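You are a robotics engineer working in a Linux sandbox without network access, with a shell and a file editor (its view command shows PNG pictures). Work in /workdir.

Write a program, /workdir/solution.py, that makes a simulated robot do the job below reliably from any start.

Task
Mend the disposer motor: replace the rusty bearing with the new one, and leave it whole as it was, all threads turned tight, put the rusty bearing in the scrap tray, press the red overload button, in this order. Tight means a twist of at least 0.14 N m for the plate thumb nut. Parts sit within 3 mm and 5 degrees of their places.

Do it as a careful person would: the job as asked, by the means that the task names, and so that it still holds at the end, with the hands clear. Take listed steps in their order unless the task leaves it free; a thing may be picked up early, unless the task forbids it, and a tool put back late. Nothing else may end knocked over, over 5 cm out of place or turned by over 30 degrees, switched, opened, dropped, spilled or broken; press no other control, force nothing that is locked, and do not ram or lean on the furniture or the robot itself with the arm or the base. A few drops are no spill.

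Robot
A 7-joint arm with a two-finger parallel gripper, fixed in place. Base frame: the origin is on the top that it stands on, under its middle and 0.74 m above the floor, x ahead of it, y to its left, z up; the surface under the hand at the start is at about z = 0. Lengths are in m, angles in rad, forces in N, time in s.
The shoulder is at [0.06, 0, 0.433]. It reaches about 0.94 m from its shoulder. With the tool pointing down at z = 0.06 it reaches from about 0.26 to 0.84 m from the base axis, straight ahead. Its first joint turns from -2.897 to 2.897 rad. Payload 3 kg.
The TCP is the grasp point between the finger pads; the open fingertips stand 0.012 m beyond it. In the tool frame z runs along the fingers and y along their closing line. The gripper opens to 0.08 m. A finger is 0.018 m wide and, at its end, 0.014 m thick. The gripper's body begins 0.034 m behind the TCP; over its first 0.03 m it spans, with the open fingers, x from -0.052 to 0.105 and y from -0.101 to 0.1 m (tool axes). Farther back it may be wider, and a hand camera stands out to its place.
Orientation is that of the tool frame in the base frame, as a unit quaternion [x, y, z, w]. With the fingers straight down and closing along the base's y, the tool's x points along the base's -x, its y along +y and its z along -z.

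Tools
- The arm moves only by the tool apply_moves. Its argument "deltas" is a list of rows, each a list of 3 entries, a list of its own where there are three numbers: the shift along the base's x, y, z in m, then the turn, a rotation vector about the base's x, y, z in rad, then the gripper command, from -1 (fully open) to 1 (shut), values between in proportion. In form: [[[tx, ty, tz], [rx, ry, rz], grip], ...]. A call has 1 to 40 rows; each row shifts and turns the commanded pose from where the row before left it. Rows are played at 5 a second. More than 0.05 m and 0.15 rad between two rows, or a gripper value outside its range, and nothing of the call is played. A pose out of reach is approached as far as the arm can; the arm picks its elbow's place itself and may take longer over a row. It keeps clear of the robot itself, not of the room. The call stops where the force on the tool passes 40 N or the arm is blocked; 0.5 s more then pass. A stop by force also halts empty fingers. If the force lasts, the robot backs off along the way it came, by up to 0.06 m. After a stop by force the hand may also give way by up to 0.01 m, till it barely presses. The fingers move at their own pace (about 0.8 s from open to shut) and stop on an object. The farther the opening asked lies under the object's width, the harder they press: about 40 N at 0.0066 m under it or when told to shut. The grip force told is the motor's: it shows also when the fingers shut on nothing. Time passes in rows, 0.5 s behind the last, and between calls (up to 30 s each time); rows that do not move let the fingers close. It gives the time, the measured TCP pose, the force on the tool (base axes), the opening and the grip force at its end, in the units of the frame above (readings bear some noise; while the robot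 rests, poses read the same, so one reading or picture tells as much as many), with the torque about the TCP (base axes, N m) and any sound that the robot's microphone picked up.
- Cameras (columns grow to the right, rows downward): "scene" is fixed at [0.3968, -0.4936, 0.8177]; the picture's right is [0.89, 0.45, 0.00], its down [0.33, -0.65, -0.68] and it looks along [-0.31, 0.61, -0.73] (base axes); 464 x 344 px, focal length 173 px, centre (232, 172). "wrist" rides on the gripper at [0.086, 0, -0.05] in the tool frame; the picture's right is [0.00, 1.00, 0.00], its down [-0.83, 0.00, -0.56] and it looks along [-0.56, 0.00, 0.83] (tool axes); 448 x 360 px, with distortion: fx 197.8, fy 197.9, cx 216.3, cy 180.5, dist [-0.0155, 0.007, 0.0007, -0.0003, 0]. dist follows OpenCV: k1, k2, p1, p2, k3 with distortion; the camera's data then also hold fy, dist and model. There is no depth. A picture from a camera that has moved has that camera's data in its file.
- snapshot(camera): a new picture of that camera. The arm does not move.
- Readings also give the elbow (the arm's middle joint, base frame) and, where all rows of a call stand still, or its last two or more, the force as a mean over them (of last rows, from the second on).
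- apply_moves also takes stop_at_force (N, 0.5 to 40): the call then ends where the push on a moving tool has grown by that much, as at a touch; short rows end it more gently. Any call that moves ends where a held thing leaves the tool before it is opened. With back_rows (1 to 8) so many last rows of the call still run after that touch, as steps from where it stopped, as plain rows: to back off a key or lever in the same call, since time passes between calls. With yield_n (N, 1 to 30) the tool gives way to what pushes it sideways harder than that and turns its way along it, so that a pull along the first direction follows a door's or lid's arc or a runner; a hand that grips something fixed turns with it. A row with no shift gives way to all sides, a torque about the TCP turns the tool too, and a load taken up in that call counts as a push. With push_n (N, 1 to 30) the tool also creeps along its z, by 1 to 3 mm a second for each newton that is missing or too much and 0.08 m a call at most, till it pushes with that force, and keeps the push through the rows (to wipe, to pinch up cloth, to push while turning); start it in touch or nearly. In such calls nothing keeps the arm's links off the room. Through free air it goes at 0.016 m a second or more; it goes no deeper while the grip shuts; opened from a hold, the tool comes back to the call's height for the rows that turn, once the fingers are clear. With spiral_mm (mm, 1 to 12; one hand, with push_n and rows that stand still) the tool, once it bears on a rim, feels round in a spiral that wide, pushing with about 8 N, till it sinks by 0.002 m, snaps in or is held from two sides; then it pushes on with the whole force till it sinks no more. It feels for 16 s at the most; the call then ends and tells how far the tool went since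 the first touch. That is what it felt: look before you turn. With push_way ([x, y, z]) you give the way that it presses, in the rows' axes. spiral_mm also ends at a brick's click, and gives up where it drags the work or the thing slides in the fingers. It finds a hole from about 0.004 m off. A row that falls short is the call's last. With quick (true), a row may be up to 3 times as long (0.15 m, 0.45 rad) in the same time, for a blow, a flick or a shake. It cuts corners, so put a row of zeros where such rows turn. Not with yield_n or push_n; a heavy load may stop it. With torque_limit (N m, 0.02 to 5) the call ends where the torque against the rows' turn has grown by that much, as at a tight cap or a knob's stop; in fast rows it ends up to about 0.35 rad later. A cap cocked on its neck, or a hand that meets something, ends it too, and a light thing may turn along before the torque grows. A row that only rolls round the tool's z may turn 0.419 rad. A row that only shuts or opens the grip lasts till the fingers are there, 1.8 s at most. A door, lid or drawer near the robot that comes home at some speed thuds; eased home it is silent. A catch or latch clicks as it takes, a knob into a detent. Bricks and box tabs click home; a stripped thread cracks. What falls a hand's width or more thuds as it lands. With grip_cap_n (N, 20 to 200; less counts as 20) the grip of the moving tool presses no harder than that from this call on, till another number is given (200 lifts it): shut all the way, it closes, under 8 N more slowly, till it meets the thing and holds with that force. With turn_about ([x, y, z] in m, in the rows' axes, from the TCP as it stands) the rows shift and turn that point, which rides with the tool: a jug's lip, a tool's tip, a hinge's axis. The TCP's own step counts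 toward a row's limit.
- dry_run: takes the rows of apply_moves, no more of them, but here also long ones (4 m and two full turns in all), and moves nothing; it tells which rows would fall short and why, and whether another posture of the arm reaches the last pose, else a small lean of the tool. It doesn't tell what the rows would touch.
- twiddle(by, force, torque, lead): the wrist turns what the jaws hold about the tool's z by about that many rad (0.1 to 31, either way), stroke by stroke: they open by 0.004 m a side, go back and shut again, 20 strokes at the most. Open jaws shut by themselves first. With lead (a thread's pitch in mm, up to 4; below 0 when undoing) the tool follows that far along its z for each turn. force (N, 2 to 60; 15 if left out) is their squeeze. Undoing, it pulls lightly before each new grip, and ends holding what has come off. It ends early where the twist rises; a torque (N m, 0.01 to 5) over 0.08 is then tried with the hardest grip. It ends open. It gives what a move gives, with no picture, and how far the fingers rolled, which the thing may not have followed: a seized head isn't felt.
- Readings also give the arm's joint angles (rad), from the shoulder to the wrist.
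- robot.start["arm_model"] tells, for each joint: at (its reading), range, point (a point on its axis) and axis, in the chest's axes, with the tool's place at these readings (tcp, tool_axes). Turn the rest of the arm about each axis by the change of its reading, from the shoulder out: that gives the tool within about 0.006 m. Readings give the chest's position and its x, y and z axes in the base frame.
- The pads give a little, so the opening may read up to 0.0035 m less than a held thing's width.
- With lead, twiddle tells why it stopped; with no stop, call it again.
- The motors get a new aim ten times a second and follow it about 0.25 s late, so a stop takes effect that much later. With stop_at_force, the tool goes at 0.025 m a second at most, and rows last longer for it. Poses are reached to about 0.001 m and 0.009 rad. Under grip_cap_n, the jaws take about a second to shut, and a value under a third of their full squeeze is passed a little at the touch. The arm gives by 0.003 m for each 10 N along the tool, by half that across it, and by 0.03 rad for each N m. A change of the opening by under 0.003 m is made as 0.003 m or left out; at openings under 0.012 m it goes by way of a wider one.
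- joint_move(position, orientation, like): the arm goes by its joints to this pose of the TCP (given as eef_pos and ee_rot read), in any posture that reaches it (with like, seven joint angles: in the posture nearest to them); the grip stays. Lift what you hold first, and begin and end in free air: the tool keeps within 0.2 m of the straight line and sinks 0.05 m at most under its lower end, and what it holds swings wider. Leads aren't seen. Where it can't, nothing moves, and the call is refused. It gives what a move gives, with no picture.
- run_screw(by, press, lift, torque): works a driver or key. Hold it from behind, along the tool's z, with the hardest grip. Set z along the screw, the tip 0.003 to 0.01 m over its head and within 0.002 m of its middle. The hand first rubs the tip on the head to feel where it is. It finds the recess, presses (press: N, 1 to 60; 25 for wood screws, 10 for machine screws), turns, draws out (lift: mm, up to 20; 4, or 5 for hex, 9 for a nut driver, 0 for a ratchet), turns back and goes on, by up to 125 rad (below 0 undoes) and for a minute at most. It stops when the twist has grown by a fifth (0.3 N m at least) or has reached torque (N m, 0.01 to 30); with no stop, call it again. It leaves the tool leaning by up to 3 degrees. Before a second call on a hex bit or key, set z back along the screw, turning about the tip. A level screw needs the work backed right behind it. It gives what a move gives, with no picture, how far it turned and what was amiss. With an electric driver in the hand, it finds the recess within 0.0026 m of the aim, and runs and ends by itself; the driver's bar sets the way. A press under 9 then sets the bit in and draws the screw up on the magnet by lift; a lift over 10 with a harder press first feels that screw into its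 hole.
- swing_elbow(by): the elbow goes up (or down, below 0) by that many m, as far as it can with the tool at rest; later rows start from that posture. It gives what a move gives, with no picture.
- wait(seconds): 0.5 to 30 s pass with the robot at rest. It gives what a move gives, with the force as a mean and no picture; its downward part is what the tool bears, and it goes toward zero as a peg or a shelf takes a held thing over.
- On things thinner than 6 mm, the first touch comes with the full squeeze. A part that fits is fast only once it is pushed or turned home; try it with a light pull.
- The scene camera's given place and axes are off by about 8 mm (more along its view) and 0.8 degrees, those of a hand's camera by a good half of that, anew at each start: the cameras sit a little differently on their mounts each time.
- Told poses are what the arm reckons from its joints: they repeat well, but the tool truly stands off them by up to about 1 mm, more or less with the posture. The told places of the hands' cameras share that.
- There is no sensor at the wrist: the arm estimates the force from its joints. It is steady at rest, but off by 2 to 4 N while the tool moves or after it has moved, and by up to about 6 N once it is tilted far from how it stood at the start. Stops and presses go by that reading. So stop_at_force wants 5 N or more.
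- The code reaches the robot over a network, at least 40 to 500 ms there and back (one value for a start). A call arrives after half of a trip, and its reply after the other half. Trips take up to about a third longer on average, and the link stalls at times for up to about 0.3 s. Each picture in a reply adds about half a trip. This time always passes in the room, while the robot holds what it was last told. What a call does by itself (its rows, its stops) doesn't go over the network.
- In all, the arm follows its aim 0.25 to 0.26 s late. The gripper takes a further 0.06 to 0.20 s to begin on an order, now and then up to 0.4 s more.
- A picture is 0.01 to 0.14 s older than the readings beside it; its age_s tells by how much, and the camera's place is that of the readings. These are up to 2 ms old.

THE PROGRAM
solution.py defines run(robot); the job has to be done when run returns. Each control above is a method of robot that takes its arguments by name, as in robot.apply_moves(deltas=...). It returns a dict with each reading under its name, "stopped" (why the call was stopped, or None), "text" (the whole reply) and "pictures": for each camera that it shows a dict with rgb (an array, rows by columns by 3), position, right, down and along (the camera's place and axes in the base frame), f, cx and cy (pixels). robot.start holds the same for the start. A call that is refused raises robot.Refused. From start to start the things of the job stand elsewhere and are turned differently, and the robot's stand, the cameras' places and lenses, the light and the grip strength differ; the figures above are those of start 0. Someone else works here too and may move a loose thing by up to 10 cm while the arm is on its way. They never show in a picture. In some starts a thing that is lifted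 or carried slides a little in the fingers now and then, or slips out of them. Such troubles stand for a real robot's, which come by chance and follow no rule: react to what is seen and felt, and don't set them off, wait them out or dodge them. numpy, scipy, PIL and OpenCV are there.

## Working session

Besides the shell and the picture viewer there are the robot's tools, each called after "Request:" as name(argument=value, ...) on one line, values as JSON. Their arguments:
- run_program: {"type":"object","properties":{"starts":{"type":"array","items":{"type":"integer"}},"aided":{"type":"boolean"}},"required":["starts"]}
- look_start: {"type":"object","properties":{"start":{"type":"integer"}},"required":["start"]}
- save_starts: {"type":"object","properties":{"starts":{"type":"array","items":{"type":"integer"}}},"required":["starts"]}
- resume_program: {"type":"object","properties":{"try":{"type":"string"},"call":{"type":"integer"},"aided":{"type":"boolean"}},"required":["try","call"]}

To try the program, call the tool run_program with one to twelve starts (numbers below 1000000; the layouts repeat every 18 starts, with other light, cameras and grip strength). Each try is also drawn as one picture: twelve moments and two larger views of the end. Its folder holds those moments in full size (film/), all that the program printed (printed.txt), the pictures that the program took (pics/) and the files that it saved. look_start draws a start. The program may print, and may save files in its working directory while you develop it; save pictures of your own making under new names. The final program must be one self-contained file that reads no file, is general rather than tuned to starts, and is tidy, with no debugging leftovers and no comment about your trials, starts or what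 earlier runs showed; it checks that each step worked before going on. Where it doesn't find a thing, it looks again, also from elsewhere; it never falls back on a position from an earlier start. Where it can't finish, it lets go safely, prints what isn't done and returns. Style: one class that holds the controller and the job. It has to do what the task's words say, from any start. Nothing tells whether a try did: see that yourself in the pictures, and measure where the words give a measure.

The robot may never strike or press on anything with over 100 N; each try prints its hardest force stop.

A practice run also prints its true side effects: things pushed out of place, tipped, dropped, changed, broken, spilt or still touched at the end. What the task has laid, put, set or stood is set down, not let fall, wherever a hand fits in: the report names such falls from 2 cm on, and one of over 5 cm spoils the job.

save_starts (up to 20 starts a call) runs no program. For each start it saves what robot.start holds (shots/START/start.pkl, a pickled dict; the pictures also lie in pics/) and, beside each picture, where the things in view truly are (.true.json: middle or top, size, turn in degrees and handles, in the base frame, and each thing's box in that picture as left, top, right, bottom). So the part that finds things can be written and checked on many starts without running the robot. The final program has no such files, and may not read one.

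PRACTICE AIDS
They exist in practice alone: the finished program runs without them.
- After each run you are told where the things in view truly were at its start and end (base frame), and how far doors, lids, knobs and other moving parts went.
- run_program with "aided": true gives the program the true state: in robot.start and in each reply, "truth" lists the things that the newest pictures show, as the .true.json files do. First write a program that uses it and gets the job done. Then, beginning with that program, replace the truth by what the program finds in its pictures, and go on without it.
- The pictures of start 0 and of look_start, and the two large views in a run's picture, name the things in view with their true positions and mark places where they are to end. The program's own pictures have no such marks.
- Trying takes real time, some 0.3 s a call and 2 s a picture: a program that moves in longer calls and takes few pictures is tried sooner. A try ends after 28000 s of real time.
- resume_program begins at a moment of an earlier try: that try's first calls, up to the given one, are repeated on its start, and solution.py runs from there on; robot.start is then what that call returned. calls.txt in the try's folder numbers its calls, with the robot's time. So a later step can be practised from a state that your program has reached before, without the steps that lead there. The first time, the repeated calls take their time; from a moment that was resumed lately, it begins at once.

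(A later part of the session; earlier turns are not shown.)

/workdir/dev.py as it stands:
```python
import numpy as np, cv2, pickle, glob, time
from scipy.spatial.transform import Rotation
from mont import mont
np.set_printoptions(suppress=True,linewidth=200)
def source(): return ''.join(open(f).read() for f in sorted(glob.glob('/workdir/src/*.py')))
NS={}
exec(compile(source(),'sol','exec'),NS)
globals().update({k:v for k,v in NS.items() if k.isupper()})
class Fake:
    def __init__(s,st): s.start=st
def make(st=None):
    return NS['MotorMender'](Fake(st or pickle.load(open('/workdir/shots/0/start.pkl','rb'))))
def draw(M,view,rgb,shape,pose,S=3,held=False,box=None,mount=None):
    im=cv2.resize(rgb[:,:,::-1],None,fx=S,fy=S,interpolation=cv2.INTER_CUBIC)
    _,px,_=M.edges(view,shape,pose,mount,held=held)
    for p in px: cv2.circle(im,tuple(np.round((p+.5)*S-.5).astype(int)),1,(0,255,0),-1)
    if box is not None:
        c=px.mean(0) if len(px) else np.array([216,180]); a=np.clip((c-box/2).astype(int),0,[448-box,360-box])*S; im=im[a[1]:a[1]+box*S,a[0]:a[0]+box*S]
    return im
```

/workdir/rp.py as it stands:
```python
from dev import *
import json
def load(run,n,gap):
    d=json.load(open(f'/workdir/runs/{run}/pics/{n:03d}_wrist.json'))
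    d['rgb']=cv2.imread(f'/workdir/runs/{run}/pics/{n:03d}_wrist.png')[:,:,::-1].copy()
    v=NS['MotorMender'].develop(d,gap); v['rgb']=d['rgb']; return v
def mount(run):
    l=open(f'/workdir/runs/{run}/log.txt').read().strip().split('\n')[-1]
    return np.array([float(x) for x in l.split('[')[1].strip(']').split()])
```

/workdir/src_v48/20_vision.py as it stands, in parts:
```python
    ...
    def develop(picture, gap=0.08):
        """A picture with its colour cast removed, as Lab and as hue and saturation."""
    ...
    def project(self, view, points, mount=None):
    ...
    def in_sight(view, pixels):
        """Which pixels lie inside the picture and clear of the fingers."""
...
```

Request:
run_program(starts=[114,2018,1030,1068,1122,1158,2009,16,1138,2000,2005,1066], aided=true)

```text
start 114: the program ran to its end; ended at 97 s after 170 calls; force stops 0; side effects: none; picture: runs/052_start114/film.png
truly, at the start (base frame, m): jammed disposer motor middle [0.174, 0.466, 0.083], turned -14.0 degrees; new bearing middle [0.044, 0.246, 0.01], turned 24.0 degrees; motor end plate middle [0.174, 0.466, 0.16], turned -14.0 degrees; plate thumb nut middle [0.107, 0.482, 0.16], turned -14.0 degrees; plate thumb nut middle [0.242, 0.45, 0.16], turned -14.0 degrees; jam scrap top [0.364, 0.692, 0.004], turned 55.0 degrees
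truly, at the end (base frame, m): jammed disposer motor middle [0.174, 0.466, 0.083], turned -14.0 degrees; new bearing middle [0.044, 0.246, 0.01], turned 24.0 degrees; motor end plate middle [0.174, 0.466, 0.16], turned -14.0 degrees; plate thumb nut middle [0.107, 0.482, 0.16], turned -14.0 degrees; plate thumb nut middle [0.242, 0.45, 0.16], turned -14.0 degrees; jam scrap top [0.364, 0.692, 0.004], turned 55.0 degrees; red overload button middle [0.191, 0.408, 0.153], slid to -0.0 (shut 0.0, open 0.004); blue work t-shirt middle [-0.089, 0.586, 0.04], its own corners (two of the hem, then the upper outer ends) [[-0.013, 0.496, 0.002], [-0.11, 0.58, 0.002], [0.056, 0.588, 0.002], [-0.087, 0.484, 0.001]], the middle of its top edge [-0.166, 0.697, 0.005], 13% lying open; spare bearing tray middle [0.044, 0.246, 0.006], turned 24.0 degrees
truly, parts that move: red overload button slides from 0 (shut) to 4 (open) mm: -0 at the start, -0 to -0 on the way, -0 at the end
EXC IndexError('list index out of range')

start 2018: the program ran to its end; ended at 39 s after 24 calls; force stops 0; side effects: none; picture: runs/052_start2018/film.png
truly, at the start (base frame, m): jammed disposer motor middle [0.272, 0.494, 0.083], turned 55.0 degrees; new bearing middle [0.057, 0.248, 0.01], turned 36.0 degrees; motor end plate middle [0.272, 0.494, 0.16], turned 55.0 degrees; plate thumb nut middle [0.232, 0.438, 0.16], turned 55.0 degrees; plate thumb nut middle [0.312, 0.55, 0.16], turned 55.0 degrees; jam scrap top [0.371, 0.698, 0.004], turned 66.0 degrees; red overload button middle [0.332, 0.488, 0.153], slid to -0.0 (shut 0.0, open 0.004)
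truly, at the end (base frame, m): jammed disposer motor middle [0.272, 0.494, 0.083], turned 55.0 degrees; new bearing middle [0.057, 0.248, 0.01], turned 36.0 degrees; motor end plate middle [0.272, 0.494, 0.16], turned 55.0 degrees; plate thumb nut middle [0.232, 0.438, 0.16], turned 55.0 degrees; plate thumb nut middle [0.312, 0.55, 0.16], turned 55.0 degrees; jam scrap top [0.371, 0.698, 0.004], turned 66.0 degrees; red overload button middle [0.332, 0.488, 0.153], slid to -0.0 (shut 0.0, open 0.004); scrap tray middle [0.371, 0.698, 0.011], turned 66.0 degrees; spare bearing tray middle [0.057, 0.248, 0.006], turned 36.0 degrees; disposer motor leaflet middle [0.163, 0.861, 0.133], turned 55.0 degrees
truly, parts that move: red overload button slides from 0 (shut) to 4 (open) mm: -0 at the start, -0 to -0 on the way, -0 at the end
None 1 38.5 [ 0.1  0.5  1.   2.2 -0.6  0.7 -2.7] [0.055 0.246] ['red']

start 1030: the program ran to its end; ended at 44 s after 26 calls; force stops 0; side effects: none; picture: runs/052_start1030/film.png
truly, at the start (base frame, m): jammed disposer motor middle [0.183, 0.42, 0.083], turned 59.0 degrees; new bearing middle [-0.057, 0.262, 0.01], turned 17.0 degrees; motor end plate middle [0.183, 0.42, 0.16], turned 59.0 degrees; plate thumb nut middle [0.148, 0.361, 0.16], turned 59.0 degrees; plate thumb nut middle [0.219, 0.479, 0.16], turned 59.0 degrees; jam scrap top [0.348, 0.56, 0.004], turned 64.0 degrees
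truly, at the end (base frame, m): jammed disposer motor middle [0.183, 0.42, 0.083], turned 59.0 degrees; new bearing middle [-0.057, 0.262, 0.01], turned 17.0 degrees; motor end plate middle [0.183, 0.42, 0.16], turned 59.0 degrees; plate thumb nut middle [0.148, 0.361, 0.16], turned 59.0 degrees; plate thumb nut middle [0.219, 0.479, 0.16], turned 59.0 degrees; jam scrap top [0.348, 0.56, 0.004], turned 64.0 degrees; red overload button middle [0.243, 0.419, 0.153], slid to -0.0 (shut 0.0, open 0.004); scrap tray middle [0.348, 0.56, 0.011], turned 64.0 degrees; spare bearing tray middle [-0.057, 0.262, 0.006], turned 17.0 degrees; disposer motor leaflet middle [0.101, 0.788, 0.133], turned 54.0 degrees; blue work t-shirt middle [-0.159, 0.515, 0.04], its own corners (two of the hem, then the upper outer ends) [[-0.084, 0.425, 0.002], [-0.18, 0.51, 0.002], [-0.015, 0.518, 0.002], [-0.158, 0.414, 0.001]], the middle of its top edge [-0.237, 0.626, 0.005], 13% lying open
truly, parts that move: red overload button slides from 0 (shut) to 4 (open) mm: -0 at the start, -0 to -0 on the way, -0 at the end
None 1 44.1 [ 0.1  0.   1.1  2.6 -0.1  0.5 -3. ] [-0.058  0.261] ['red']

start 1068: the program ran to its end; ended at 33 s after 20 calls; force stops 0; side effects: none; picture: runs/052_start1068/film.png
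truly, at the start (base frame, m): jammed disposer motor middle [0.175, 0.466, 0.083], turned -14.0 degrees; new bearing middle [0.044, 0.246, 0.01], turned 24.0 degrees; motor end plate middle [0.175, 0.466, 0.16], turned -14.0 degrees; plate thumb nut middle [0.107, 0.482, 0.16], turned -14.0 degrees; plate thumb nut middle [0.242, 0.45, 0.16], turned -14.0 degrees; jam scrap top [0.364, 0.692, 0.004], turned 55.0 degrees; red overload button middle [0.192, 0.408, 0.153], slid to -0.0 (shut 0.0, open 0.004)
truly, at the end (base frame, m): jammed disposer motor middle [0.175, 0.466, 0.083], turned -14.0 degrees; new bearing middle [0.044, 0.246, 0.01], turned 24.0 degrees; motor end plate middle [0.175, 0.466, 0.16], turned -14.0 degrees; plate thumb nut middle [0.107, 0.482, 0.16], turned -14.0 degrees; plate thumb nut middle [0.242, 0.45, 0.16], turned -14.0 degrees; jam scrap top [0.364, 0.692, 0.004], turned 55.0 degrees; red overload button middle [0.192, 0.408, 0.153], slid to -0.0 (shut 0.0, open 0.004); scrap tray middle [0.364, 0.692, 0.011], turned 55.0 degrees; spare bearing tray middle [0.044, 0.246, 0.006], turned 24.0 degrees; blue work t-shirt middle [-0.089, 0.586, 0.04], its own corners (two of the hem, then the upper outer ends) [[-0.013, 0.496, 0.002], [-0.11, 0.58, 0.002], [0.056, 0.588, 0.002], [-0.087, 0.485, 0.001]], the middle of its top edge [-0.166, 0.697, 0.005], 13% lying open; disposer motor leaflet middle [0.166, 0.85, 0.133], turned 53.0 degrees
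truly, parts that move: red overload button slides from 0 (shut) to 4 (open) mm: -0 at the start, -0 to -0 on the way, -0 at the end
None 1 32.5 [ 0.4  0.2  0.8  2.4 -0.2  0.6 -2.9] [0.045 0.245] ['red']

start 1122: the program ran to its end; ended at 27 s after 20 calls; force stops 0; side effects: none; picture: runs/052_start1122/film.png
truly, at the start (base frame, m): jammed disposer motor middle [0.175, 0.466, 0.083], turned -14.0 degrees; new bearing middle [0.044, 0.246, 0.01], turned 24.0 degrees; motor end plate middle [0.175, 0.466, 0.16], turned -14.0 degrees; plate thumb nut middle [0.107, 0.482, 0.16], turned -14.0 degrees; plate thumb nut middle [0.242, 0.45, 0.16], turned -14.0 degrees; jam scrap top [0.364, 0.692, 0.004], turned 55.0 degrees
truly, at the end (base frame, m): jammed disposer motor middle [0.175, 0.466, 0.083], turned -14.0 degrees; new bearing middle [0.044, 0.246, 0.01], turned 24.0 degrees; motor end plate middle [0.175, 0.466, 0.16], turned -14.0 degrees; plate thumb nut middle [0.107, 0.482, 0.16], turned -14.0 degrees; plate thumb nut middle [0.242, 0.45, 0.16], turned -14.0 degrees; jam scrap top [0.364, 0.692, 0.004], turned 55.0 degrees; red overload button middle [0.192, 0.408, 0.153], slid to -0.0 (shut 0.0, open 0.004); scrap tray middle [0.364, 0.692, 0.011], turned 55.0 degrees; spare bearing tray middle [0.044, 0.246, 0.006], turned 24.0 degrees; blue work t-shirt middle [-0.089, 0.586, 0.04], its own corners (two of the hem, then the upper outer ends) [[-0.013, 0.496, 0.002], [-0.11, 0.58, 0.002], [0.056, 0.588, 0.002], [-0.087, 0.485, 0.001]], the middle of its top edge [-0.166, 0.697, 0.005], 13% lying open; disposer motor leaflet middle [0.166, 0.85, 0.133], turned 53.0 degrees
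truly, parts that move: red overload button slides from 0 (shut) to 4 (open) mm: -0 at the start, -0 to -0 on the way, -0 at the end
None 1 27.1 [ 0.3  0.2  0.9  2.4 -0.3  0.6 -2.9] [0.044 0.244] ['red']

start 1158: the program ran to its end; ended at 132 s after 168 calls; force stops 0; side effects: none; picture: runs/052_start1158/film.png
truly, at the start (base frame, m): jammed disposer motor middle [0.174, 0.466, 0.083], turned -14.0 degrees; new bearing middle [0.044, 0.246, 0.01], turned 24.0 degrees; motor end plate middle [0.174, 0.466, 0.16], turned -14.0 degrees; plate thumb nut middle [0.107, 0.482, 0.16], turned -14.0 degrees; plate thumb nut middle [0.242, 0.45, 0.16], turned -14.0 degrees; jam scrap top [0.364, 0.692, 0.004], turned 55.0 degrees
truly, at the end (base frame, m): jammed disposer motor middle [0.174, 0.466, 0.083], turned -14.0 degrees; new bearing middle [0.044, 0.246, 0.01], turned 24.0 degrees; motor end plate middle [0.174, 0.466, 0.16], turned -14.0 degrees; plate thumb nut middle [0.107, 0.482, 0.16], turned -14.0 degrees; plate thumb nut middle [0.242, 0.45, 0.16], turned -14.0 degrees; jam scrap top [0.364, 0.692, 0.004], turned 55.0 degrees; red overload button middle [0.191, 0.408, 0.153], slid to -0.0 (shut 0.0, open 0.004); spare bearing tray middle [0.044, 0.246, 0.006], turned 24.0 degrees; blue work t-shirt middle [-0.089, 0.586, 0.04], its own corners (two of the hem, then the upper outer ends) [[-0.013, 0.496, 0.002], [-0.11, 0.58, 0.002], [0.056, 0.588, 0.002], [-0.087, 0.484, 0.001]], the middle of its top edge [-0.166, 0.697, 0.005], 13% lying open
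truly, parts that move: red overload button slides from 0 (shut) to 4 (open) mm: -0 at the start, -0 to -0 on the way, -0 at the end
EXC IndexError('list index out of range')

start 2009: the program ran to its end; ended at 318 s after 144 calls; force stops 0; side effects: none; picture: runs/052_start2009/film.png
truly, at the start (base frame, m): jammed disposer motor middle [0.276, 0.47, 0.083], turned 65.0 degrees; new bearing middle [-0.009, 0.279, 0.01], turned 51.0 degrees; motor end plate middle [0.276, 0.47, 0.16], turned 65.0 degrees; plate thumb nut middle [0.246, 0.408, 0.16], turned 65.0 degrees; plate thumb nut middle [0.306, 0.532, 0.16], turned 65.0 degrees; jam scrap top [0.432, 0.621, 0.004], turned 45.0 degrees; grinding chamber leaflet middle [-0.01, 0.809, 0.813], turned 45.0 degrees
truly, at the end (base frame, m): jammed disposer motor middle [0.276, 0.47, 0.083], turned 65.0 degrees; new bearing middle [-0.009, 0.279, 0.01], turned 51.0 degrees; motor end plate middle [0.276, 0.47, 0.16], turned 65.0 degrees; plate thumb nut middle [0.246, 0.408, 0.16], turned 65.0 degrees; jam scrap top [0.432, 0.621, 0.004], turned 45.0 degrees; blue work t-shirt middle [-0.089, 0.586, 0.04], its own corners (two of the hem, then the upper outer ends) [[-0.013, 0.496, 0.002], [-0.11, 0.58, 0.002], [0.056, 0.588, 0.002], [-0.087, 0.484, 0.001]], the middle of its top edge [-0.166, 0.697, 0.005], 13% lying open; spare bearing tray middle [-0.009, 0.279, 0.006], turned 51.0 degrees
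EXC IndexError('list index out of range')

start 16: the program ran to its end; ended at 28 s after 20 calls; force stops 0; side effects: none; picture: runs/052_start16/film.png
truly, at the start (base frame, m): jammed disposer motor middle [0.173, 0.391, 0.083], turned 48.0 degrees; new bearing middle [-0.028, 0.307, 0.01], turned 62.0 degrees; motor end plate middle [0.173, 0.391, 0.16], turned 48.0 degrees; plate thumb nut middle [0.127, 0.34, 0.16], turned 48.0 degrees; plate thumb nut middle [0.219, 0.442, 0.16], turned 48.0 degrees; jam scrap top [0.326, 0.572, 0.004], turned 31.0 degrees; red overload button middle [0.232, 0.378, 0.153], slid to -0.0 (shut 0.0, open 0.004)
truly, at the end (base frame, m): jammed disposer motor middle [0.173, 0.391, 0.083], turned 48.0 degrees; new bearing middle [-0.028, 0.307, 0.01], turned 62.0 degrees; motor end plate middle [0.173, 0.391, 0.16], turned 48.0 degrees; plate thumb nut middle [0.127, 0.34, 0.16], turned 48.0 degrees; plate thumb nut middle [0.219, 0.442, 0.16], turned 48.0 degrees; jam scrap top [0.326, 0.572, 0.004], turned 31.0 degrees; red overload button middle [0.232, 0.378, 0.153], slid to -0.0 (shut 0.0, open 0.004); scrap tray middle [0.326, 0.572, 0.011], turned 31.0 degrees; spare bearing tray middle [-0.028, 0.307, 0.006], turned 62.0 degrees; blue work t-shirt middle [-0.124, 0.551, 0.04], its own corners (two of the hem, then the upper outer ends) [[-0.048, 0.461, 0.002], [-0.145, 0.545, 0.002], [0.02, 0.553, 0.002], [-0.122, 0.449, 0.001]], the middle of its top edge [-0.202, 0.662, 0.005], 13% lying open; disposer motor leaflet middle [0.152, 0.787, 0.133], turned 38.0 degrees
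truly, parts that move: red overload button slides from 0 (shut) to 4 (open) mm: -0 at the start, -0 to -0 on the way, -0 at the end
None 1 27.4 [ 0.9 -0.1  0.3  2.7  0.   0.5 -3.1] [-0.031  0.304] ['red']

start 1138: the program ran to its end; ended at 24 s after 17 calls; force stops 0; side effects: none; picture: runs/052_start1138/film.png
truly, at the start (base frame, m): jammed disposer motor middle [0.183, 0.42, 0.083], turned 59.0 degrees; new bearing middle [-0.057, 0.262, 0.01], turned 17.0 degrees; motor end plate middle [0.183, 0.42, 0.16], turned 59.0 degrees; plate thumb nut middle [0.148, 0.361, 0.16], turned 59.0 degrees; plate thumb nut middle [0.219, 0.479, 0.16], turned 59.0 degrees; jam scrap top [0.348, 0.56, 0.004], turned 63.0 degrees; grinding chamber leaflet middle [-0.08, 0.738, 0.813], turned 45.0 degrees; blue work t-shirt middle [-0.159, 0.515, 0.04], its own corners (two of the hem, then the upper outer ends) [[-0.084, 0.425, 0.002], [-0.18, 0.51, 0.002], [-0.015, 0.518, 0.002], [-0.158, 0.414, 0.001]], the middle of its top edge [-0.237, 0.627, 0.005], 13% lying open
truly, at the end (base frame, m): jammed disposer motor middle [0.183, 0.42, 0.083], turned 59.0 degrees; new bearing middle [-0.057, 0.262, 0.01], turned 17.0 degrees; motor end plate middle [0.183, 0.42, 0.16], turned 59.0 degrees; plate thumb nut middle [0.148, 0.361, 0.16], turned 59.0 degrees; plate thumb nut middle [0.219, 0.479, 0.16], turned 59.0 degrees; jam scrap top [0.348, 0.56, 0.004], turned 63.0 degrees; red overload button middle [0.243, 0.419, 0.153], slid to -0.0 (shut 0.0, open 0.004); scrap tray middle [0.348, 0.56, 0.011], turned 63.0 degrees; spare bearing tray middle [-0.057, 0.262, 0.006], turned 17.0 degrees; disposer motor leaflet middle [0.102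, 0.788, 0.133], turned 54.0 degrees
truly, parts that move: red overload button slides from 0 (shut) to 4 (open) mm: -0 at the start, -0 to -0 on the way, -0 at the end
None 1 24.0 [ 1.1  0.   0.1  2.6 -0.   0.5 -3.1] [-0.059  0.261] ['red']

start 2000: the program ran to its end; ended at 26 s after 17 calls; force stops 0; side effects: none; picture: runs/052_start2000/film.png
truly, at the start (base frame, m): jammed disposer motor middle [0.272, 0.494, 0.083], turned 55.0 degrees; new bearing middle [0.057, 0.248, 0.01], turned 36.0 degrees; motor end plate middle [0.272, 0.494, 0.16], turned 55.0 degrees; plate thumb nut middle [0.232, 0.438, 0.16], turned 55.0 degrees; plate thumb nut middle [0.312, 0.55, 0.16], turned 55.0 degrees; jam scrap top [0.371, 0.698, 0.004], turned 66.0 degrees; blue work t-shirt middle [-0.089, 0.586, 0.04], its own corners (two of the hem, then the upper outer ends) [[-0.013, 0.496, 0.002], [-0.11, 0.58, 0.002], [0.056, 0.588, 0.002], [-0.087, 0.484, 0.001]], the middle of its top edge [-0.166, 0.697, 0.005], 13% lying open
truly, at the end (base frame, m): jammed disposer motor middle [0.272, 0.494, 0.083], turned 55.0 degrees; new bearing middle [0.057, 0.248, 0.01], turned 36.0 degrees; motor end plate middle [0.272, 0.494, 0.16], turned 55.0 degrees; plate thumb nut middle [0.232, 0.438, 0.16], turned 55.0 degrees; plate thumb nut middle [0.312, 0.55, 0.16], turned 55.0 degrees; jam scrap top [0.371, 0.698, 0.004], turned 66.0 degrees; red overload button middle [0.332, 0.488, 0.153], slid to -0.0 (shut 0.0, open 0.004); scrap tray middle [0.371, 0.698, 0.011], turned 66.0 degrees; spare bearing tray middle [0.057, 0.248, 0.006], turned 36.0 degrees; disposer motor leaflet middle [0.163, 0.861, 0.133], turned 55.0 degrees
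truly, parts that move: red overload button slides from 0 (shut) to 4 (open) mm: -0 at the start, -0 to -0 on the way, -0 at the end
None 1 26.0 [ 0.7  0.3  0.4  2.2 -0.2  0.6 -3. ] [0.057 0.247] ['red']

start 2005: the program ran to its end; ended at 28 s after 17 calls; force stops 0; side effects: none; picture: runs/052_start2005/film.png
truly, at the start (base frame, m): jammed disposer motor middle [0.505, 0.115, 0.083], turned -5.0 degrees; new bearing middle [0.284, 0.132, 0.01], turned -34.0 degrees; motor end plate middle [0.505, 0.115, 0.16], turned -5.0 degrees; plate thumb nut middle [0.436, 0.12, 0.16], turned -5.0 degrees; plate thumb nut middle [0.574, 0.109, 0.16], turned -5.0 degrees; jam scrap top [0.779, 0.049, 0.004], turned 31.0 degrees; red overload button middle [0.531, 0.06, 0.153], slid to -0.0 (shut 0.0, open 0.004)
truly, at the end (base frame, m): jammed disposer motor middle [0.505, 0.115, 0.083], turned -5.0 degrees; new bearing middle [0.284, 0.132, 0.01], turned -34.0 degrees; motor end plate middle [0.505, 0.115, 0.16], turned -5.0 degrees; plate thumb nut middle [0.436, 0.12, 0.16], turned -5.0 degrees; plate thumb nut middle [0.574, 0.109, 0.16], turned -5.0 degrees; jam scrap top [0.779, 0.049, 0.004], turned 31.0 degrees; red overload button middle [0.531, 0.06, 0.153], slid to -0.0 (shut 0.0, open 0.004); spare bearing tray middle [0.284, 0.132, 0.006], turned -34.0 degrees; scrap tray middle [0.779, 0.049, 0.011], turned 31.0 degrees; disposer motor leaflet middle [0.757, 0.336, 0.133], turned 0.0 degrees; blue work t-shirt middle [0.402, 0.377, 0.04], its own corners (two of the hem, then the upper outer ends) [[0.392, 0.26, 0.002], [0.383, 0.388, 0.002], [0.506, 0.276, 0.002], [0.331, 0.304, 0.001]], the middle of its top edge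 [0.426, 0.51, 0.005], 13% lying open
truly, parts that move: red overload button slides from 0 (shut) to 4 (open) mm: -0 at the start, -0 to -0 on the way, -0 at the end
None 1 27.0 [-0.8  0.1  1.   2.5 -0.2  0.6 -2.9] [0.279 0.132] ['red']

start 1066: the program ran to its end; ended at 24 s after 17 calls; force stops 0; side effects: none; picture: runs/052_start1066/film.png
truly, at the start (base frame, m): jammed disposer motor middle [0.183, 0.42, 0.083], turned 59.0 degrees; motor end plate middle [0.183, 0.42, 0.16], turned 59.0 degrees; plate thumb nut middle [0.148, 0.361, 0.16], turned 59.0 degrees; plate thumb nut middle [0.219, 0.479, 0.16], turned 59.0 degrees; jam scrap top [0.348, 0.56, 0.004], turned 64.0 degrees; red overload button middle [0.243, 0.419, 0.153], slid to -0.0 (shut 0.0, open 0.004)
truly, at the end (base frame, m): jammed disposer motor middle [0.183, 0.42, 0.083], turned 59.0 degrees; new bearing middle [-0.057, 0.262, 0.01], turned 17.0 degrees; motor end plate middle [0.183, 0.42, 0.16], turned 59.0 degrees; plate thumb nut middle [0.148, 0.361, 0.16], turned 59.0 degrees; plate thumb nut middle [0.219, 0.479, 0.16], turned 59.0 degrees; jam scrap top [0.348, 0.56, 0.004], turned 64.0 degrees; red overload button middle [0.243, 0.419, 0.153], slid to -0.0 (shut 0.0, open 0.004); scrap tray middle [0.348, 0.56, 0.011], turned 64.0 degrees; spare bearing tray middle [-0.057, 0.262, 0.006], turned 17.0 degrees; disposer motor leaflet middle [0.101, 0.788, 0.133], turned 54.0 degrees
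truly, parts that move: red overload button slides from 0 (shut) to 4 (open) mm: -0 at the start, -0 to -0 on the way, -0 at the end
None 1 23.4 [ 0.5  0.   0.7  2.6 -0.   0.5 -3.1] [-0.057  0.261] ['red']
```

```bash
cd /workdir && for s in 114 1158 2009; do echo "=== $s"; grep -v " snap " runs/052_start$s/log.txt | cut -c1-300 | head -34; done
```

```text
=== 114
start [-0.1495  0.3823  0.52  ] [0.794, -0.822, 0.951, 2.201, 0.641, 1.513, 1.513] [-0.1495  0.3823  0.52    0.      0.    ]
> survey
 sightings view-1 ()
 sightings view-1 ()
 REFUSED joint_move it found no way there; nothing moved {'position': [-0.15, 0.38, 0.4], 'orientation': [-0.86, 0.51, 0.0, 0.0], 'like': [2.07, 0.1, 0.0, 2.3, 0.0, 0.8, 0.0]}
 REFUSED joint_move it found no way there; nothing moved {'position': [-0.14, 0.4, 0.54], 'orientation': [-0.25, 0.97, 0.04, -0.04], 'like': [1.11, -0.59, 0.71, 2.23, 0.48, 1.33, 1.13]}
 REFUSED joint_move it found no way there; nothing moved {'position': [-0.14, 0.43, 0.5], 'orientation': [-0.48, 0.87, 0.05, -0.06], 'like': [1.43, -0.36, 0.48, 2.25, 0.32, 1.16, 0.76]}
 REFUSED joint_move it found no way there; nothing moved {'position': [-0.16, 0.45, 0.41], 'orientation': [-0.69, 0.72, 0.03, -0.04], 'like': [1.75, -0.13, 0.24, 2.28, 0.16, 0.98, 0.38]}
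 REFUSED joint_move it found no way there; nothing moved {'position': [-0.15, 0.38, 0.4], 'orientation': [-0.86, 0.51, 0.0, 0.0], 'like': [2.07, 0.1, 0.0, 2.3, 0.0, 0.8, 0.0]}
 #1 apply t=5 n=16  p=[-0.1495 0.3824 0.4004] f=[-0.3,0.3,0.7] tz=0.09 gap=0.08 j=[0.8,-0.8,1.2,2.4,0.8,1.3,-0.6]
 sightings view2 ()
 #3 apply t=9 n=12  p=[-0.1500 0.3824 0.4000] f=[-0.3,0.7,1.0] tz=0.13 gap=0.08 j=[0.6,-1.1,1.2,2.4,1.0,1.5,0.7]
 sightings view4 ((0.6251,[0.1704 0.4609 0.0036 -0.2438 0.0000 0.0000]))
 REFUSED joint_move it found no way there; nothing moved {'position': [-0.15, 0.38, 0.4], 'orientation': [-0.86, 0.51, 0.0, 0.0], 'like': [2.07, 0.1, 0.0, 2.3, 0.0, 0.8, 0.0]}
 #5 joint t=11 n=0 {'position': [-0.1717826112857954,0.3714482786349049,0.48974222774821785],'orientation': [-0.4713188359995085,0.8784984227228104,0.06990600684110033,-0.03481704055681313],'like': [0.9830254819398007,-0.8075000000000001,0.897,2.3667499999999997,0.74325,1.3025,0.558]} p=[-0.1714 0.3
 REFUSED joint_move it found no way there; nothing moved {'position': [-0.17, 0.4, 0.5], 'orientation': [-0.62, 0.78, 0.09, -0.06], 'like': [1.35, -0.5, 0.6, 2.34, 0.5, 1.14, 0.37]}
 REFUSED joint_move it found no way there; nothing moved {'position': [-0.17, 0.43, 0.42], 'orientation': [-0.74, 0.66, 0.06, -0.05], 'like': [1.71, -0.2, 0.3, 2.32, 0.25, 0.97, 0.19]}
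 REFUSED joint_move it found no way there; nothing moved {'position': [-0.15, 0.38, 0.4], 'orientation': [-0.86, 0.51, 0.0, 0.0], 'like': [2.07, 0.1, 0.0, 2.3, 0.0, 0.8, 0.0]}
 #6 apply t=13 n=11  p=[-0.1117 0.3874 0.4683] f=[-1.1,-0.7,1.7] tz=0.17 gap=0.08 j=[0.4,-1.3,1.0,2.3,1.1,1.8,0.0] out of reach, approached as far as the arm can: row 2 (row 2: the arm would meet the robot's body; short by 0.009 m and 0.017 rad)
 sightings view7 ((0.6754,[0.1743 0.4605 0.0032 -0.2396 0.0000 0.0000]))
 #8 apply t=16 n=11  p=[-0.0474 0.4303 0.4490] f=[-0.8,-0.2,1.7] tz=0.16 gap=0.08 j=[-0.1,-1.6,1.0,2.2,1.3,2.3,-0.3] out of reach, approached as far as the arm can: row 3 (row 3: the arm would meet the robot's body; short by 0.04 m and 0.052 rad)
 #10 apply t=17 n=8  p=[-0.0475 0.4302 0.4490] f=[-0.8,-0.2,1.6] tz=0.15 gap=0.08 j=[-0.1,-1.6,1.0,2.2,1.3,2.3,-0.3] out of reach, approached as far as the arm can: row 1 (row 1: the arm would meet the robot's body; short by 0.034 m and 0.07 rad)
 > calibrate
  #12 apply t=18 n=11  p=[-0.0461 0.4308 0.4478] f=[-1.3,-0.1,1.5] tz=0.10 gap=0.08 j=[-0.1,-1.6,1.0,2.2,1.3,2.3,-0.3] out of reach, approached as far as the arm can: row 1 (row 1: the arm would meet the robot's body; short by 0.025 m and 0.105 rad)
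  !! calibrate RuntimeError('the arm was stopped on its way: out of reach')
 !! survey RuntimeError('the arm was stopped on its way: out of reach')
> survey
 sightings view-1 ()
 sightings view-1 ()
 REFUSED joint_move it found no way there; nothing moved {'position': [-0.05, 0.43, 0.4], 'orientation': [-0.79, 0.62, 0.0, 0.0], 'like': [1.81, 0.1, 0.0, 2.3, 0.0, 0.8, 0.0]}
 REFUSED joint_move it found no way there; nothing moved {'position': [-0.07, 0.38, 0.57], 'orientation': [-0.58, 0.8, 0.09, -0.05], 'like': [0.26, -1.28, 0.79, 2.2, 1.05, 1.98, -0.24]}
 REFUSED joint_move it found no way there; nothing moved {'position': [-0.03, 0.37, 0.62], 'orientation': [-0.61, 0.77, 0.15, -0.05], 'like': [0.65, -0.93, 0.59, 2.23, 0.79, 1.68, -0.18]}
 REFUSED joint_move it found no way there; nothing moved {'position': [0.01, 0.42, 0.58], 'orientation': [-0.64, 0.75, 0.14, -0.06], 'like': [1.04, -0.59, 0.4, 2.25, 0.52, 1.39, -0.12]}
 REFUSED joint_move it found no way there; nothing moved {'position': [-0.0, 0.48, 0.46], 'orientation': [-0.7, 0.71, 0.07, -0.06], 'like': [1.43, -0.24, 0.2, 2.28, 0.26, 1.09, -0.06]}
=== 1158
start [-0.1404  0.3857  0.5199] [0.791, -0.81, 0.942, 2.206, 0.628, 1.504, 1.501] [-1.40400000e-01  3.85700000e-01  5.19900000e-01  2.00000133e-03
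  2.00000000e-06]
> survey
 sightings view-1 ()
 sightings view-1 ()
 REFUSED joint_move it found no way there; nothing moved {'position': [-0.14, 0.39, 0.4], 'orientation': [-0.85, 0.52, 0.0, 0.0], 'like': [2.05, 0.1, 0.0, 2.3, 0.0, 0.8, 0.0]}
 REFUSED joint_move it found no way there; nothing moved {'position': [-0.13, 0.4, 0.54], 'orientation': [-0.25, 0.97, 0.04, -0.04], 'like': [1.11, -0.58, 0.71, 2.23, 0.47, 1.33, 1.13]}
 REFUSED joint_move it found no way there; nothing moved {'position': [-0.13, 0.43, 0.5], 'orientation': [-0.48, 0.88, 0.05, -0.06], 'like': [1.42, -0.36, 0.47, 2.25, 0.31, 1.15, 0.75]}
 REFUSED joint_move it found no way there; nothing moved {'position': [-0.15, 0.45, 0.41], 'orientation': [-0.68, 0.73, 0.03, -0.04], 'like': [1.74, -0.13, 0.24, 2.28, 0.16, 0.98, 0.38]}
 REFUSED joint_move it found no way there; nothing moved {'position': [-0.14, 0.39, 0.4], 'orientation': [-0.85, 0.52, 0.0, 0.0], 'like': [2.05, 0.1, 0.0, 2.3, 0.0, 0.8, 0.0]}
 #1 apply t=7 n=16  p=[-0.1402 0.3860 0.3997] f=[0.6,-0.4,-1.1] tz=0.15 gap=0.0801 j=[0.7,-0.9,1.2,2.4,0.8,1.3,-0.6]
 sightings view2 ()
 #3 apply t=11 n=12  p=[-0.1400 0.3860 0.3996] f=[0.6,-1.2,-0.2] tz=-0.06 gap=0.0801 j=[0.6,-1.1,1.2,2.4,1.0,1.5,0.7]
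 sightings view4 ((0.6857,[0.1807 0.4646 -0.0062 -0.2399 0.0000 0.0000]))
 REFUSED joint_move it found no way there; nothing moved {'position': [-0.14, 0.39, 0.4], 'orientation': [-0.85, 0.52, 0.0, 0.0], 'like': [2.05, 0.1, 0.0, 2.3, 0.0, 0.8, 0.0]}
 #5 joint t=14 n=0 {'position': [-0.16358794495420453,0.37319895989232876,0.49240096877891537],'orientation': [-0.46152826296416205,0.8833485228866292,0.07384595248048872,-0.03512584378407401],'like': [0.9534952155175406,-0.8359999999999999,0.8939999999999999,2.37125,0.7642499999999999,1.3205,0.5445
 REFUSED joint_move it found no way there; nothing moved {'position': [-0.16, 0.4, 0.5], 'orientation': [-0.61, 0.79, 0.09, -0.06], 'like': [1.32, -0.52, 0.6, 2.35, 0.51, 1.15, 0.36]}
 REFUSED joint_move it found no way there; nothing moved {'position': [-0.16, 0.44, 0.43], 'orientation': [-0.73, 0.67, 0.06, -0.05], 'like': [1.68, -0.21, 0.3, 2.32, 0.25, 0.97, 0.18]}
 REFUSED joint_move it found no way there; nothing moved {'position': [-0.14, 0.39, 0.4], 'orientation': [-0.85, 0.52, 0.0, 0.0], 'like': [2.05, 0.1, 0.0, 2.3, 0.0, 0.8, 0.0]}
 #6 apply t=17 n=11  p=[-0.1118 0.3869 0.4738] f=[-2.2,-0.1,0.0] tz=0.05 gap=0.0801 j=[0.4,-1.2,1.0,2.3,1.1,1.8,0.1] out of reach, approached as far as the arm can: row 2 (row 2: the arm would meet the robot's body; short by 0.019 m and 0.035 rad)
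 sightings view7 ((0.7454,[0.1802 0.4690 -0.0085 -0.2386 0.0000 0.0000]))
 #8 apply t=19 n=12  p=[-0.1120 0.3869 0.4740] f=[-2.2,-0.1,0.0] tz=0.05 gap=0.0801 j=[0.4,-1.2,1.0,2.3,1.1,1.8,0.1] out of reach, approached as far as the arm can: row 1 (row 1: the arm would meet the robot's body; short by 0.037 m and 0.052 rad)
 #10 apply t=21 n=9  p=[-0.1120 0.3869 0.4740] f=[-2.2,-0.1,0.0] tz=0.05 gap=0.0801 j=[0.4,-1.2,1.0,2.3,1.1,1.8,0.1] out of reach, approached as far as the arm can: row 1 (row 1: the arm would meet the robot's body; short by 0.036 m and 0.07 rad)
 > calibrate
  #12 apply t=24 n=10  p=[-0.0967 0.3930 0.4606] f=[-0.2,-0.3,0.5] tz=0.10 gap=0.0801 j=[0.1,-1.7,0.9,2.3,1.3,2.2,-0.0] out of reach, approached as far as the arm can: row 1 (row 1: the arm would meet the robot's body; short by 0.018 m and 0.052 rad)
  !! calibrate RuntimeError('the arm was stopped on its way: out of reach')
 !! survey RuntimeError('the arm was stopped on its way: out of reach')
> survey
 sightings view-1 ()
 sightings view-1 ()
 REFUSED joint_move it found no way there; nothing moved {'position': [-0.1, 0.39, 0.4], 'orientation': [-0.83, 0.56, 0.0, 0.0], 'like': [1.95, 0.1, 0.0, 2.3, 0.0, 0.8, 0.0]}
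 REFUSED joint_move it found no way there; nothing moved {'position': [-0.11, 0.34, 0.57], 'orientation': [-0.54, 0.83, 0.13, -0.05], 'like': [0.45, -1.35, 0.73, 2.31, 1.08, 1.95, -0.02]}
 REFUSED joint_move it found no way there; nothing moved {'position': [-0.07, 0.34, 0.61], 'orientation': [-0.59, 0.79, 0.16, -0.07], 'like': [0.82, -0.99, 0.55, 2.31, 0.81, 1.66, -0.02]}
 REFUSED joint_move it found no way there; nothing moved {'position': [-0.04, 0.39, 0.57], 'orientation': [-0.65, 0.75, 0.14, -0.09], 'like': [1.2, -0.63, 0.36, 2.3, 0.54, 1.38, -0.01]}
=== 2009
start [-0.1024  0.474   0.4881] [0.997, -0.269, 0.831, 2.115, 0.211, 1.218, 1.737] [-1.02400000e-01  4.74000000e-01  4.88100000e-01 -2.00000133e-03
 -2.00000000e-06]
> survey
 sightings view-1 ()
 sightings view-1 ()
 #1 joint t=4 n=0 {'position': [-0.10239999999999999,0.474,0.4],'orientation': [-0.8136707614221637,0.5813259774056863,4.982296467677212e-17,3.559594987455401e-17],'like': [1.900877917931898,0.1,0.0,2.3,0.0,0.8,0.0]} p=[-0.1025 0.4745 0.3997] f=[-1.8,-3.5,-0.7] tz=0.01 gap=0.0799 j=[1.8,-0.1,0.1,2.3
 #2 apply t=5 n=2  p=[-0.1023 0.4743 0.4004] f=[-1.4,-2.8,-0.3] tz=0.02 gap=0.0799 j=[1.8,-0.1,0.1,2.3,0.0,1.0,-0.0]
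 sightings view3 ()
 #4 apply t=8 n=12  p=[-0.1023 0.4739 0.4003] f=[-1.2,-2.4,0.6] tz=-0.13 gap=0.0799 j=[1.7,-0.1,0.2,2.3,0.0,1.0,1.5]
 sightings view5 ()
 #6 apply t=14 n=23  p=[-0.1023 0.4741 0.4000] f=[-1.6,-2.6,-0.9] tz=-0.11 gap=0.0799 j=[1.9,-0.1,0.0,2.3,-0.0,1.0,-1.5]
 sightings view7 ()
 #8 apply t=18 n=12  p=[-0.1023 0.4740 0.4000] f=[-1.5,-1.7,-0.8] tz=-0.04 gap=0.0799 j=[1.9,-0.1,0.0,2.3,0.0,1.0,-3.0]
 sightings view9 ()
 #10 apply t=24 n=23  p=[-0.1024 0.4738 0.4000] f=[-2.3,-2.3,-0.5] tz=-0.19 gap=0.0799 j=[1.8,-0.1,0.1,2.3,0.0,1.0,-0.0]
 #11 apply t=25 n=4  p=[-0.1020 0.4739 0.3603] f=[-1.0,-3.1,-0.5] tz=-0.08 gap=0.0799 j=[1.8,0.1,0.2,2.1,-0.0,1.3,0.0]
 sightings view12 ()
 #13 apply t=28 n=12  p=[-0.1023 0.4737 0.3604] f=[-0.5,-2.2,0.0] tz=-0.01 gap=0.0799 j=[1.7,-0.0,0.1,2.3,0.4,1.0,1.2]
 sightings view14 ()
 #15 apply t=34 n=23  p=[-0.1023 0.4740 0.3606] f=[-2.5,-2.9,0.3] tz=0.02 gap=0.0799 j=[1.6,-0.0,0.4,2.3,-0.4,1.0,-1.2]
 sightings view16 ()
 #17 apply t=38 n=12  p=[-0.1025 0.4737 0.3604] f=[-1.2,-1.7,-1.1] tz=-0.08 gap=0.0799 j=[1.8,-0.2,0.1,2.5,-0.1,0.4,-2.9]
 sightings view18 ()
 !! survey RuntimeError('the motor was not found')
> survey
 sightings view-1 ()
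 sightings view-1 ()
 #19 apply t=44 n=23  p=[-0.1026 0.4744 0.4000] f=[-1.8,-1.9,-0.5] tz=0.07 gap=0.0799 j=[1.6,-0.1,0.3,2.3,0.0,1.0,-0.0]
 #20 apply t=45 n=2  p=[-0.1026 0.4743 0.3998] f=[-2.1,-1.9,-0.3] tz=0.09 gap=0.0799 j=[1.6,-0.1,0.3,2.3,0.0,1.0,-0.0]
 sightings view21 ()
 #22 apply t=49 n=12  p=[-0.1022 0.4744 0.4001] f=[-2.2,-3.0,1.3] tz=0.02 gap=0.0799 j=[1.5,-0.1,0.3,2.3,0.0,1.0,1.5]
 sightings view23 ()
 #24 apply t=54 n=23  p=[-0.1026 0.4741 0.3998] f=[-1.5,-1.5,0.7] tz=0.01 gap=0.0799 j=[1.7,-0.1,0.2,2.3,0.0,1.0,-1.5]
 sightings view25 ()
```

```bash
cd /workdir && python3 - <<'EOF'
import cv2,numpy as np
ims=[cv2.resize(cv2.imread(f'shots/{k}/pics/000_scene.png'),None,fx=1.5,fy=1.5,interpolation=cv2.INTER_CUBIC) for k in (1158,1014,2009,1030)]
cv2.imwrite('/tmp/m.png',np.vstack([np.hstack(ims[:2]),np.hstack(ims[2:])]))
import pickle
for k in (1158,1014,2009,1030):
    s=pickle.load(open(f'shots/{k}/start.pkl','rb')); p=s['pictures']['scene']
    print(k,np.round(p['position'],3),np.round(p['along'],2),s['elbow'],s['eef_pos'])
EOF
```

```text
1158 [0.394 0.502 0.817] [-0.58  0.23 -0.78] [-0.1249, -0.0921, 0.686] [-0.1404, 0.3857, 0.5199]
1014 [0.216 0.649 0.816] [-0.39 -0.11 -0.91] [0.093, -0.024, 0.7569] [-0.1258, 0.3907, 0.4563]
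2009 [0.395 0.498 0.817] [-0.52 -0.15 -0.84] [-0.0081, 0.0081, 0.7519] [-0.1024, 0.474, 0.4881]
1030 [0.221 0.645 0.816] [ 0.12 -0.44 -0.89] [0.072, 0.011, 0.7591] [0.4811, 0.2249, 0.4324]
```

View /tmp/m.png

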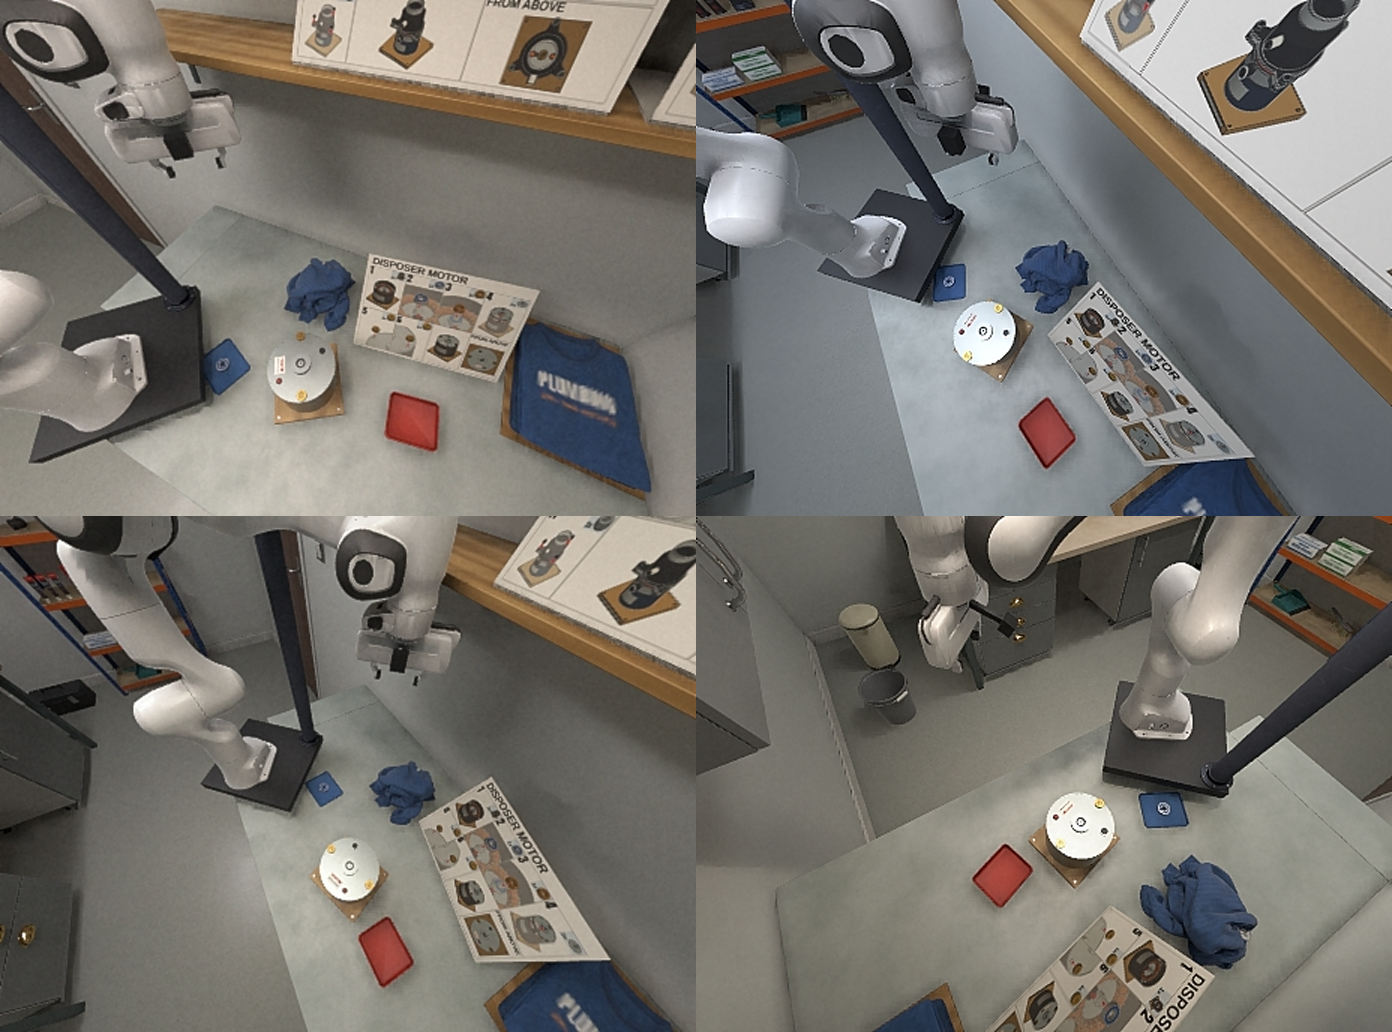

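```bash
cd /workdir && cat > t61.py <<'EOF'
from rp import *
import pickle
M=make()
def ray(k,u,v):
    p=pickle.load(open(f'shots/{k}/start.pkl','rb'))['pictures']['scene']
    d=np.array(p['right'])*(u-p['cx'])/p['f']+np.array(p['down'])*(v-p['cy'])/p['f']+np.array(p['along'])
    return np.array(p['position']),d/np.linalg.norm(d)
R=[ray(1158,180/1.5,297/1.5),ray(1014,(945-696)/1.5,216/1.5),ray(2009,306/1.5,(738-516)/1.5),ray(1030,(1217-696)/1.5,(776-516)/1.5)]
A=sum(np.eye(3)-np.outer(d,d) for o,d in R); b=sum((np.eye(3)-np.outer(d,d))@o for o,d in R)
P=np.linalg.solve(A,b); print(P)
import glob
best=[]
for f in glob.glob('shots/*/start.pkl'):
    s=pickle.load(open(f,'rb')); v=M.develop(s['pictures']['scene'],None)
    z=np.arange(0.1,1.6,0.02); px=M.project(v,np.column_stack([P[0]+0*z,P[1]+0*z,z])); ok=M.in_sight(v,px)
    best.append((z[ok].max() if ok.any() else 0,f))
print(sorted(best)[-6:])
s=pickle.load(open('shots/1158/start.pkl','rb')); m=s['arm_model']
for k in m: print(k,np.round(m[k],3).tolist() if not isinstance(m[k],str) else m[k])
EOF
python3 t61.py
```

```text
[-0.14413655  0.18975238  0.13146058]
[(np.float64(0.7800000000000001), 'shots/2008/start.pkl'), (np.float64(0.8800000000000001), 'shots/12/start.pkl'), (np.float64(0.9000000000000001), 'shots/2017/start.pkl'), (np.float64(0.9000000000000001), 'shots/9/start.pkl'), (np.float64(1.1200000000000003), 'shots/2019/start.pkl'), (np.float64(1.2400000000000002), 'shots/17/start.pkl')]
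at [0.791, -0.809, 0.943, 2.207, 0.628, 1.504, 1.501]
range [[-2.862, 2.862], [-1.728, 1.728], [-2.862, 2.862], [0.105, 3.037], [-2.862, 2.862], [-0.576, 3.124], [-3.648, 2.077]]
point [[0.06, 0.0, 0.0], [0.06, 0.0, 0.0], [-0.101, -0.163, 0.218], [-0.125, -0.092, 0.253], [-0.146, 0.298, 0.294], [-0.146, 0.298, 0.294], [-0.14, 0.386, 0.187]]
axis [[0.0, 0.0, 1.0], [-0.711, 0.703, 0.0], [-0.509, -0.515, 0.69], [-0.81, 0.016, -0.586], [0.069, 0.995, -0.068], [-0.998, 0.069, 0.0], [-0.0, -0.001, -1.0]]Traceback (most recent call last):
  File "/workdir/t61.py", line 19, in <module>
    for k in m: print(k,np.round(m[k],3).tolist() if not isinstance(m[k],str) else m[k])
                        ~~~~~~~~^^^^^^^^
    return _wrapfunc(a, 'round', decimals=decimals, out=out)
    return _wrapit(obj, method, *args, **kwds)
    result = getattr(arr, method)(*args, **kwds)
numpy._core._exceptions._UFuncOutputCastingError: Cannot cast ufunc 'multiply' output from dtype('float64') to dtype('bool') with casting rule 'same_kind'
```

```bash
cd /workdir && cat > t62.py <<'EOF'
from rp import *
import pickle
M=make(); ims=[]
for k in (17,2019,9,12):
    s=pickle.load(open(f'shots/{k}/start.pkl','rb')); v=M.develop(s['pictures']['scene'],None)
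    im=cv2.resize(s['pictures']['scene']['rgb'][:,:,::-1],None,fx=1.5,fy=1.5,interpolation=cv2.INTER_CUBIC)
    for z in np.arange(0.1,1.3,0.1):
        p=M.project(v,np.array([-0.144,0.19,z]))*1.5
        cv2.putText(im,'-%.1f'%z,(int(p[0])+6,int(p[1])+3),0,0.4,(0,255,255),1)
    ims.append(im)
cv2.imwrite('/tmp/m.png',np.vstack([np.hstack(ims[:2]),np.hstack(ims[2:])]))
print({k:v for k,v in s['arm_model'].items() if k not in ('at','range','point','axis')})
EOF
python3 t62.py
```

```text
{'slides': [False, False, False, False, False, False, False], 'tcp': [0.3457, -0.1528, 0.0376], 'tool_axes': [[-1.0, 0.0007, 0.0002], [0.0007, 1.0, -0.0001], [-0.0002, -0.0001, -1.0]]}
```

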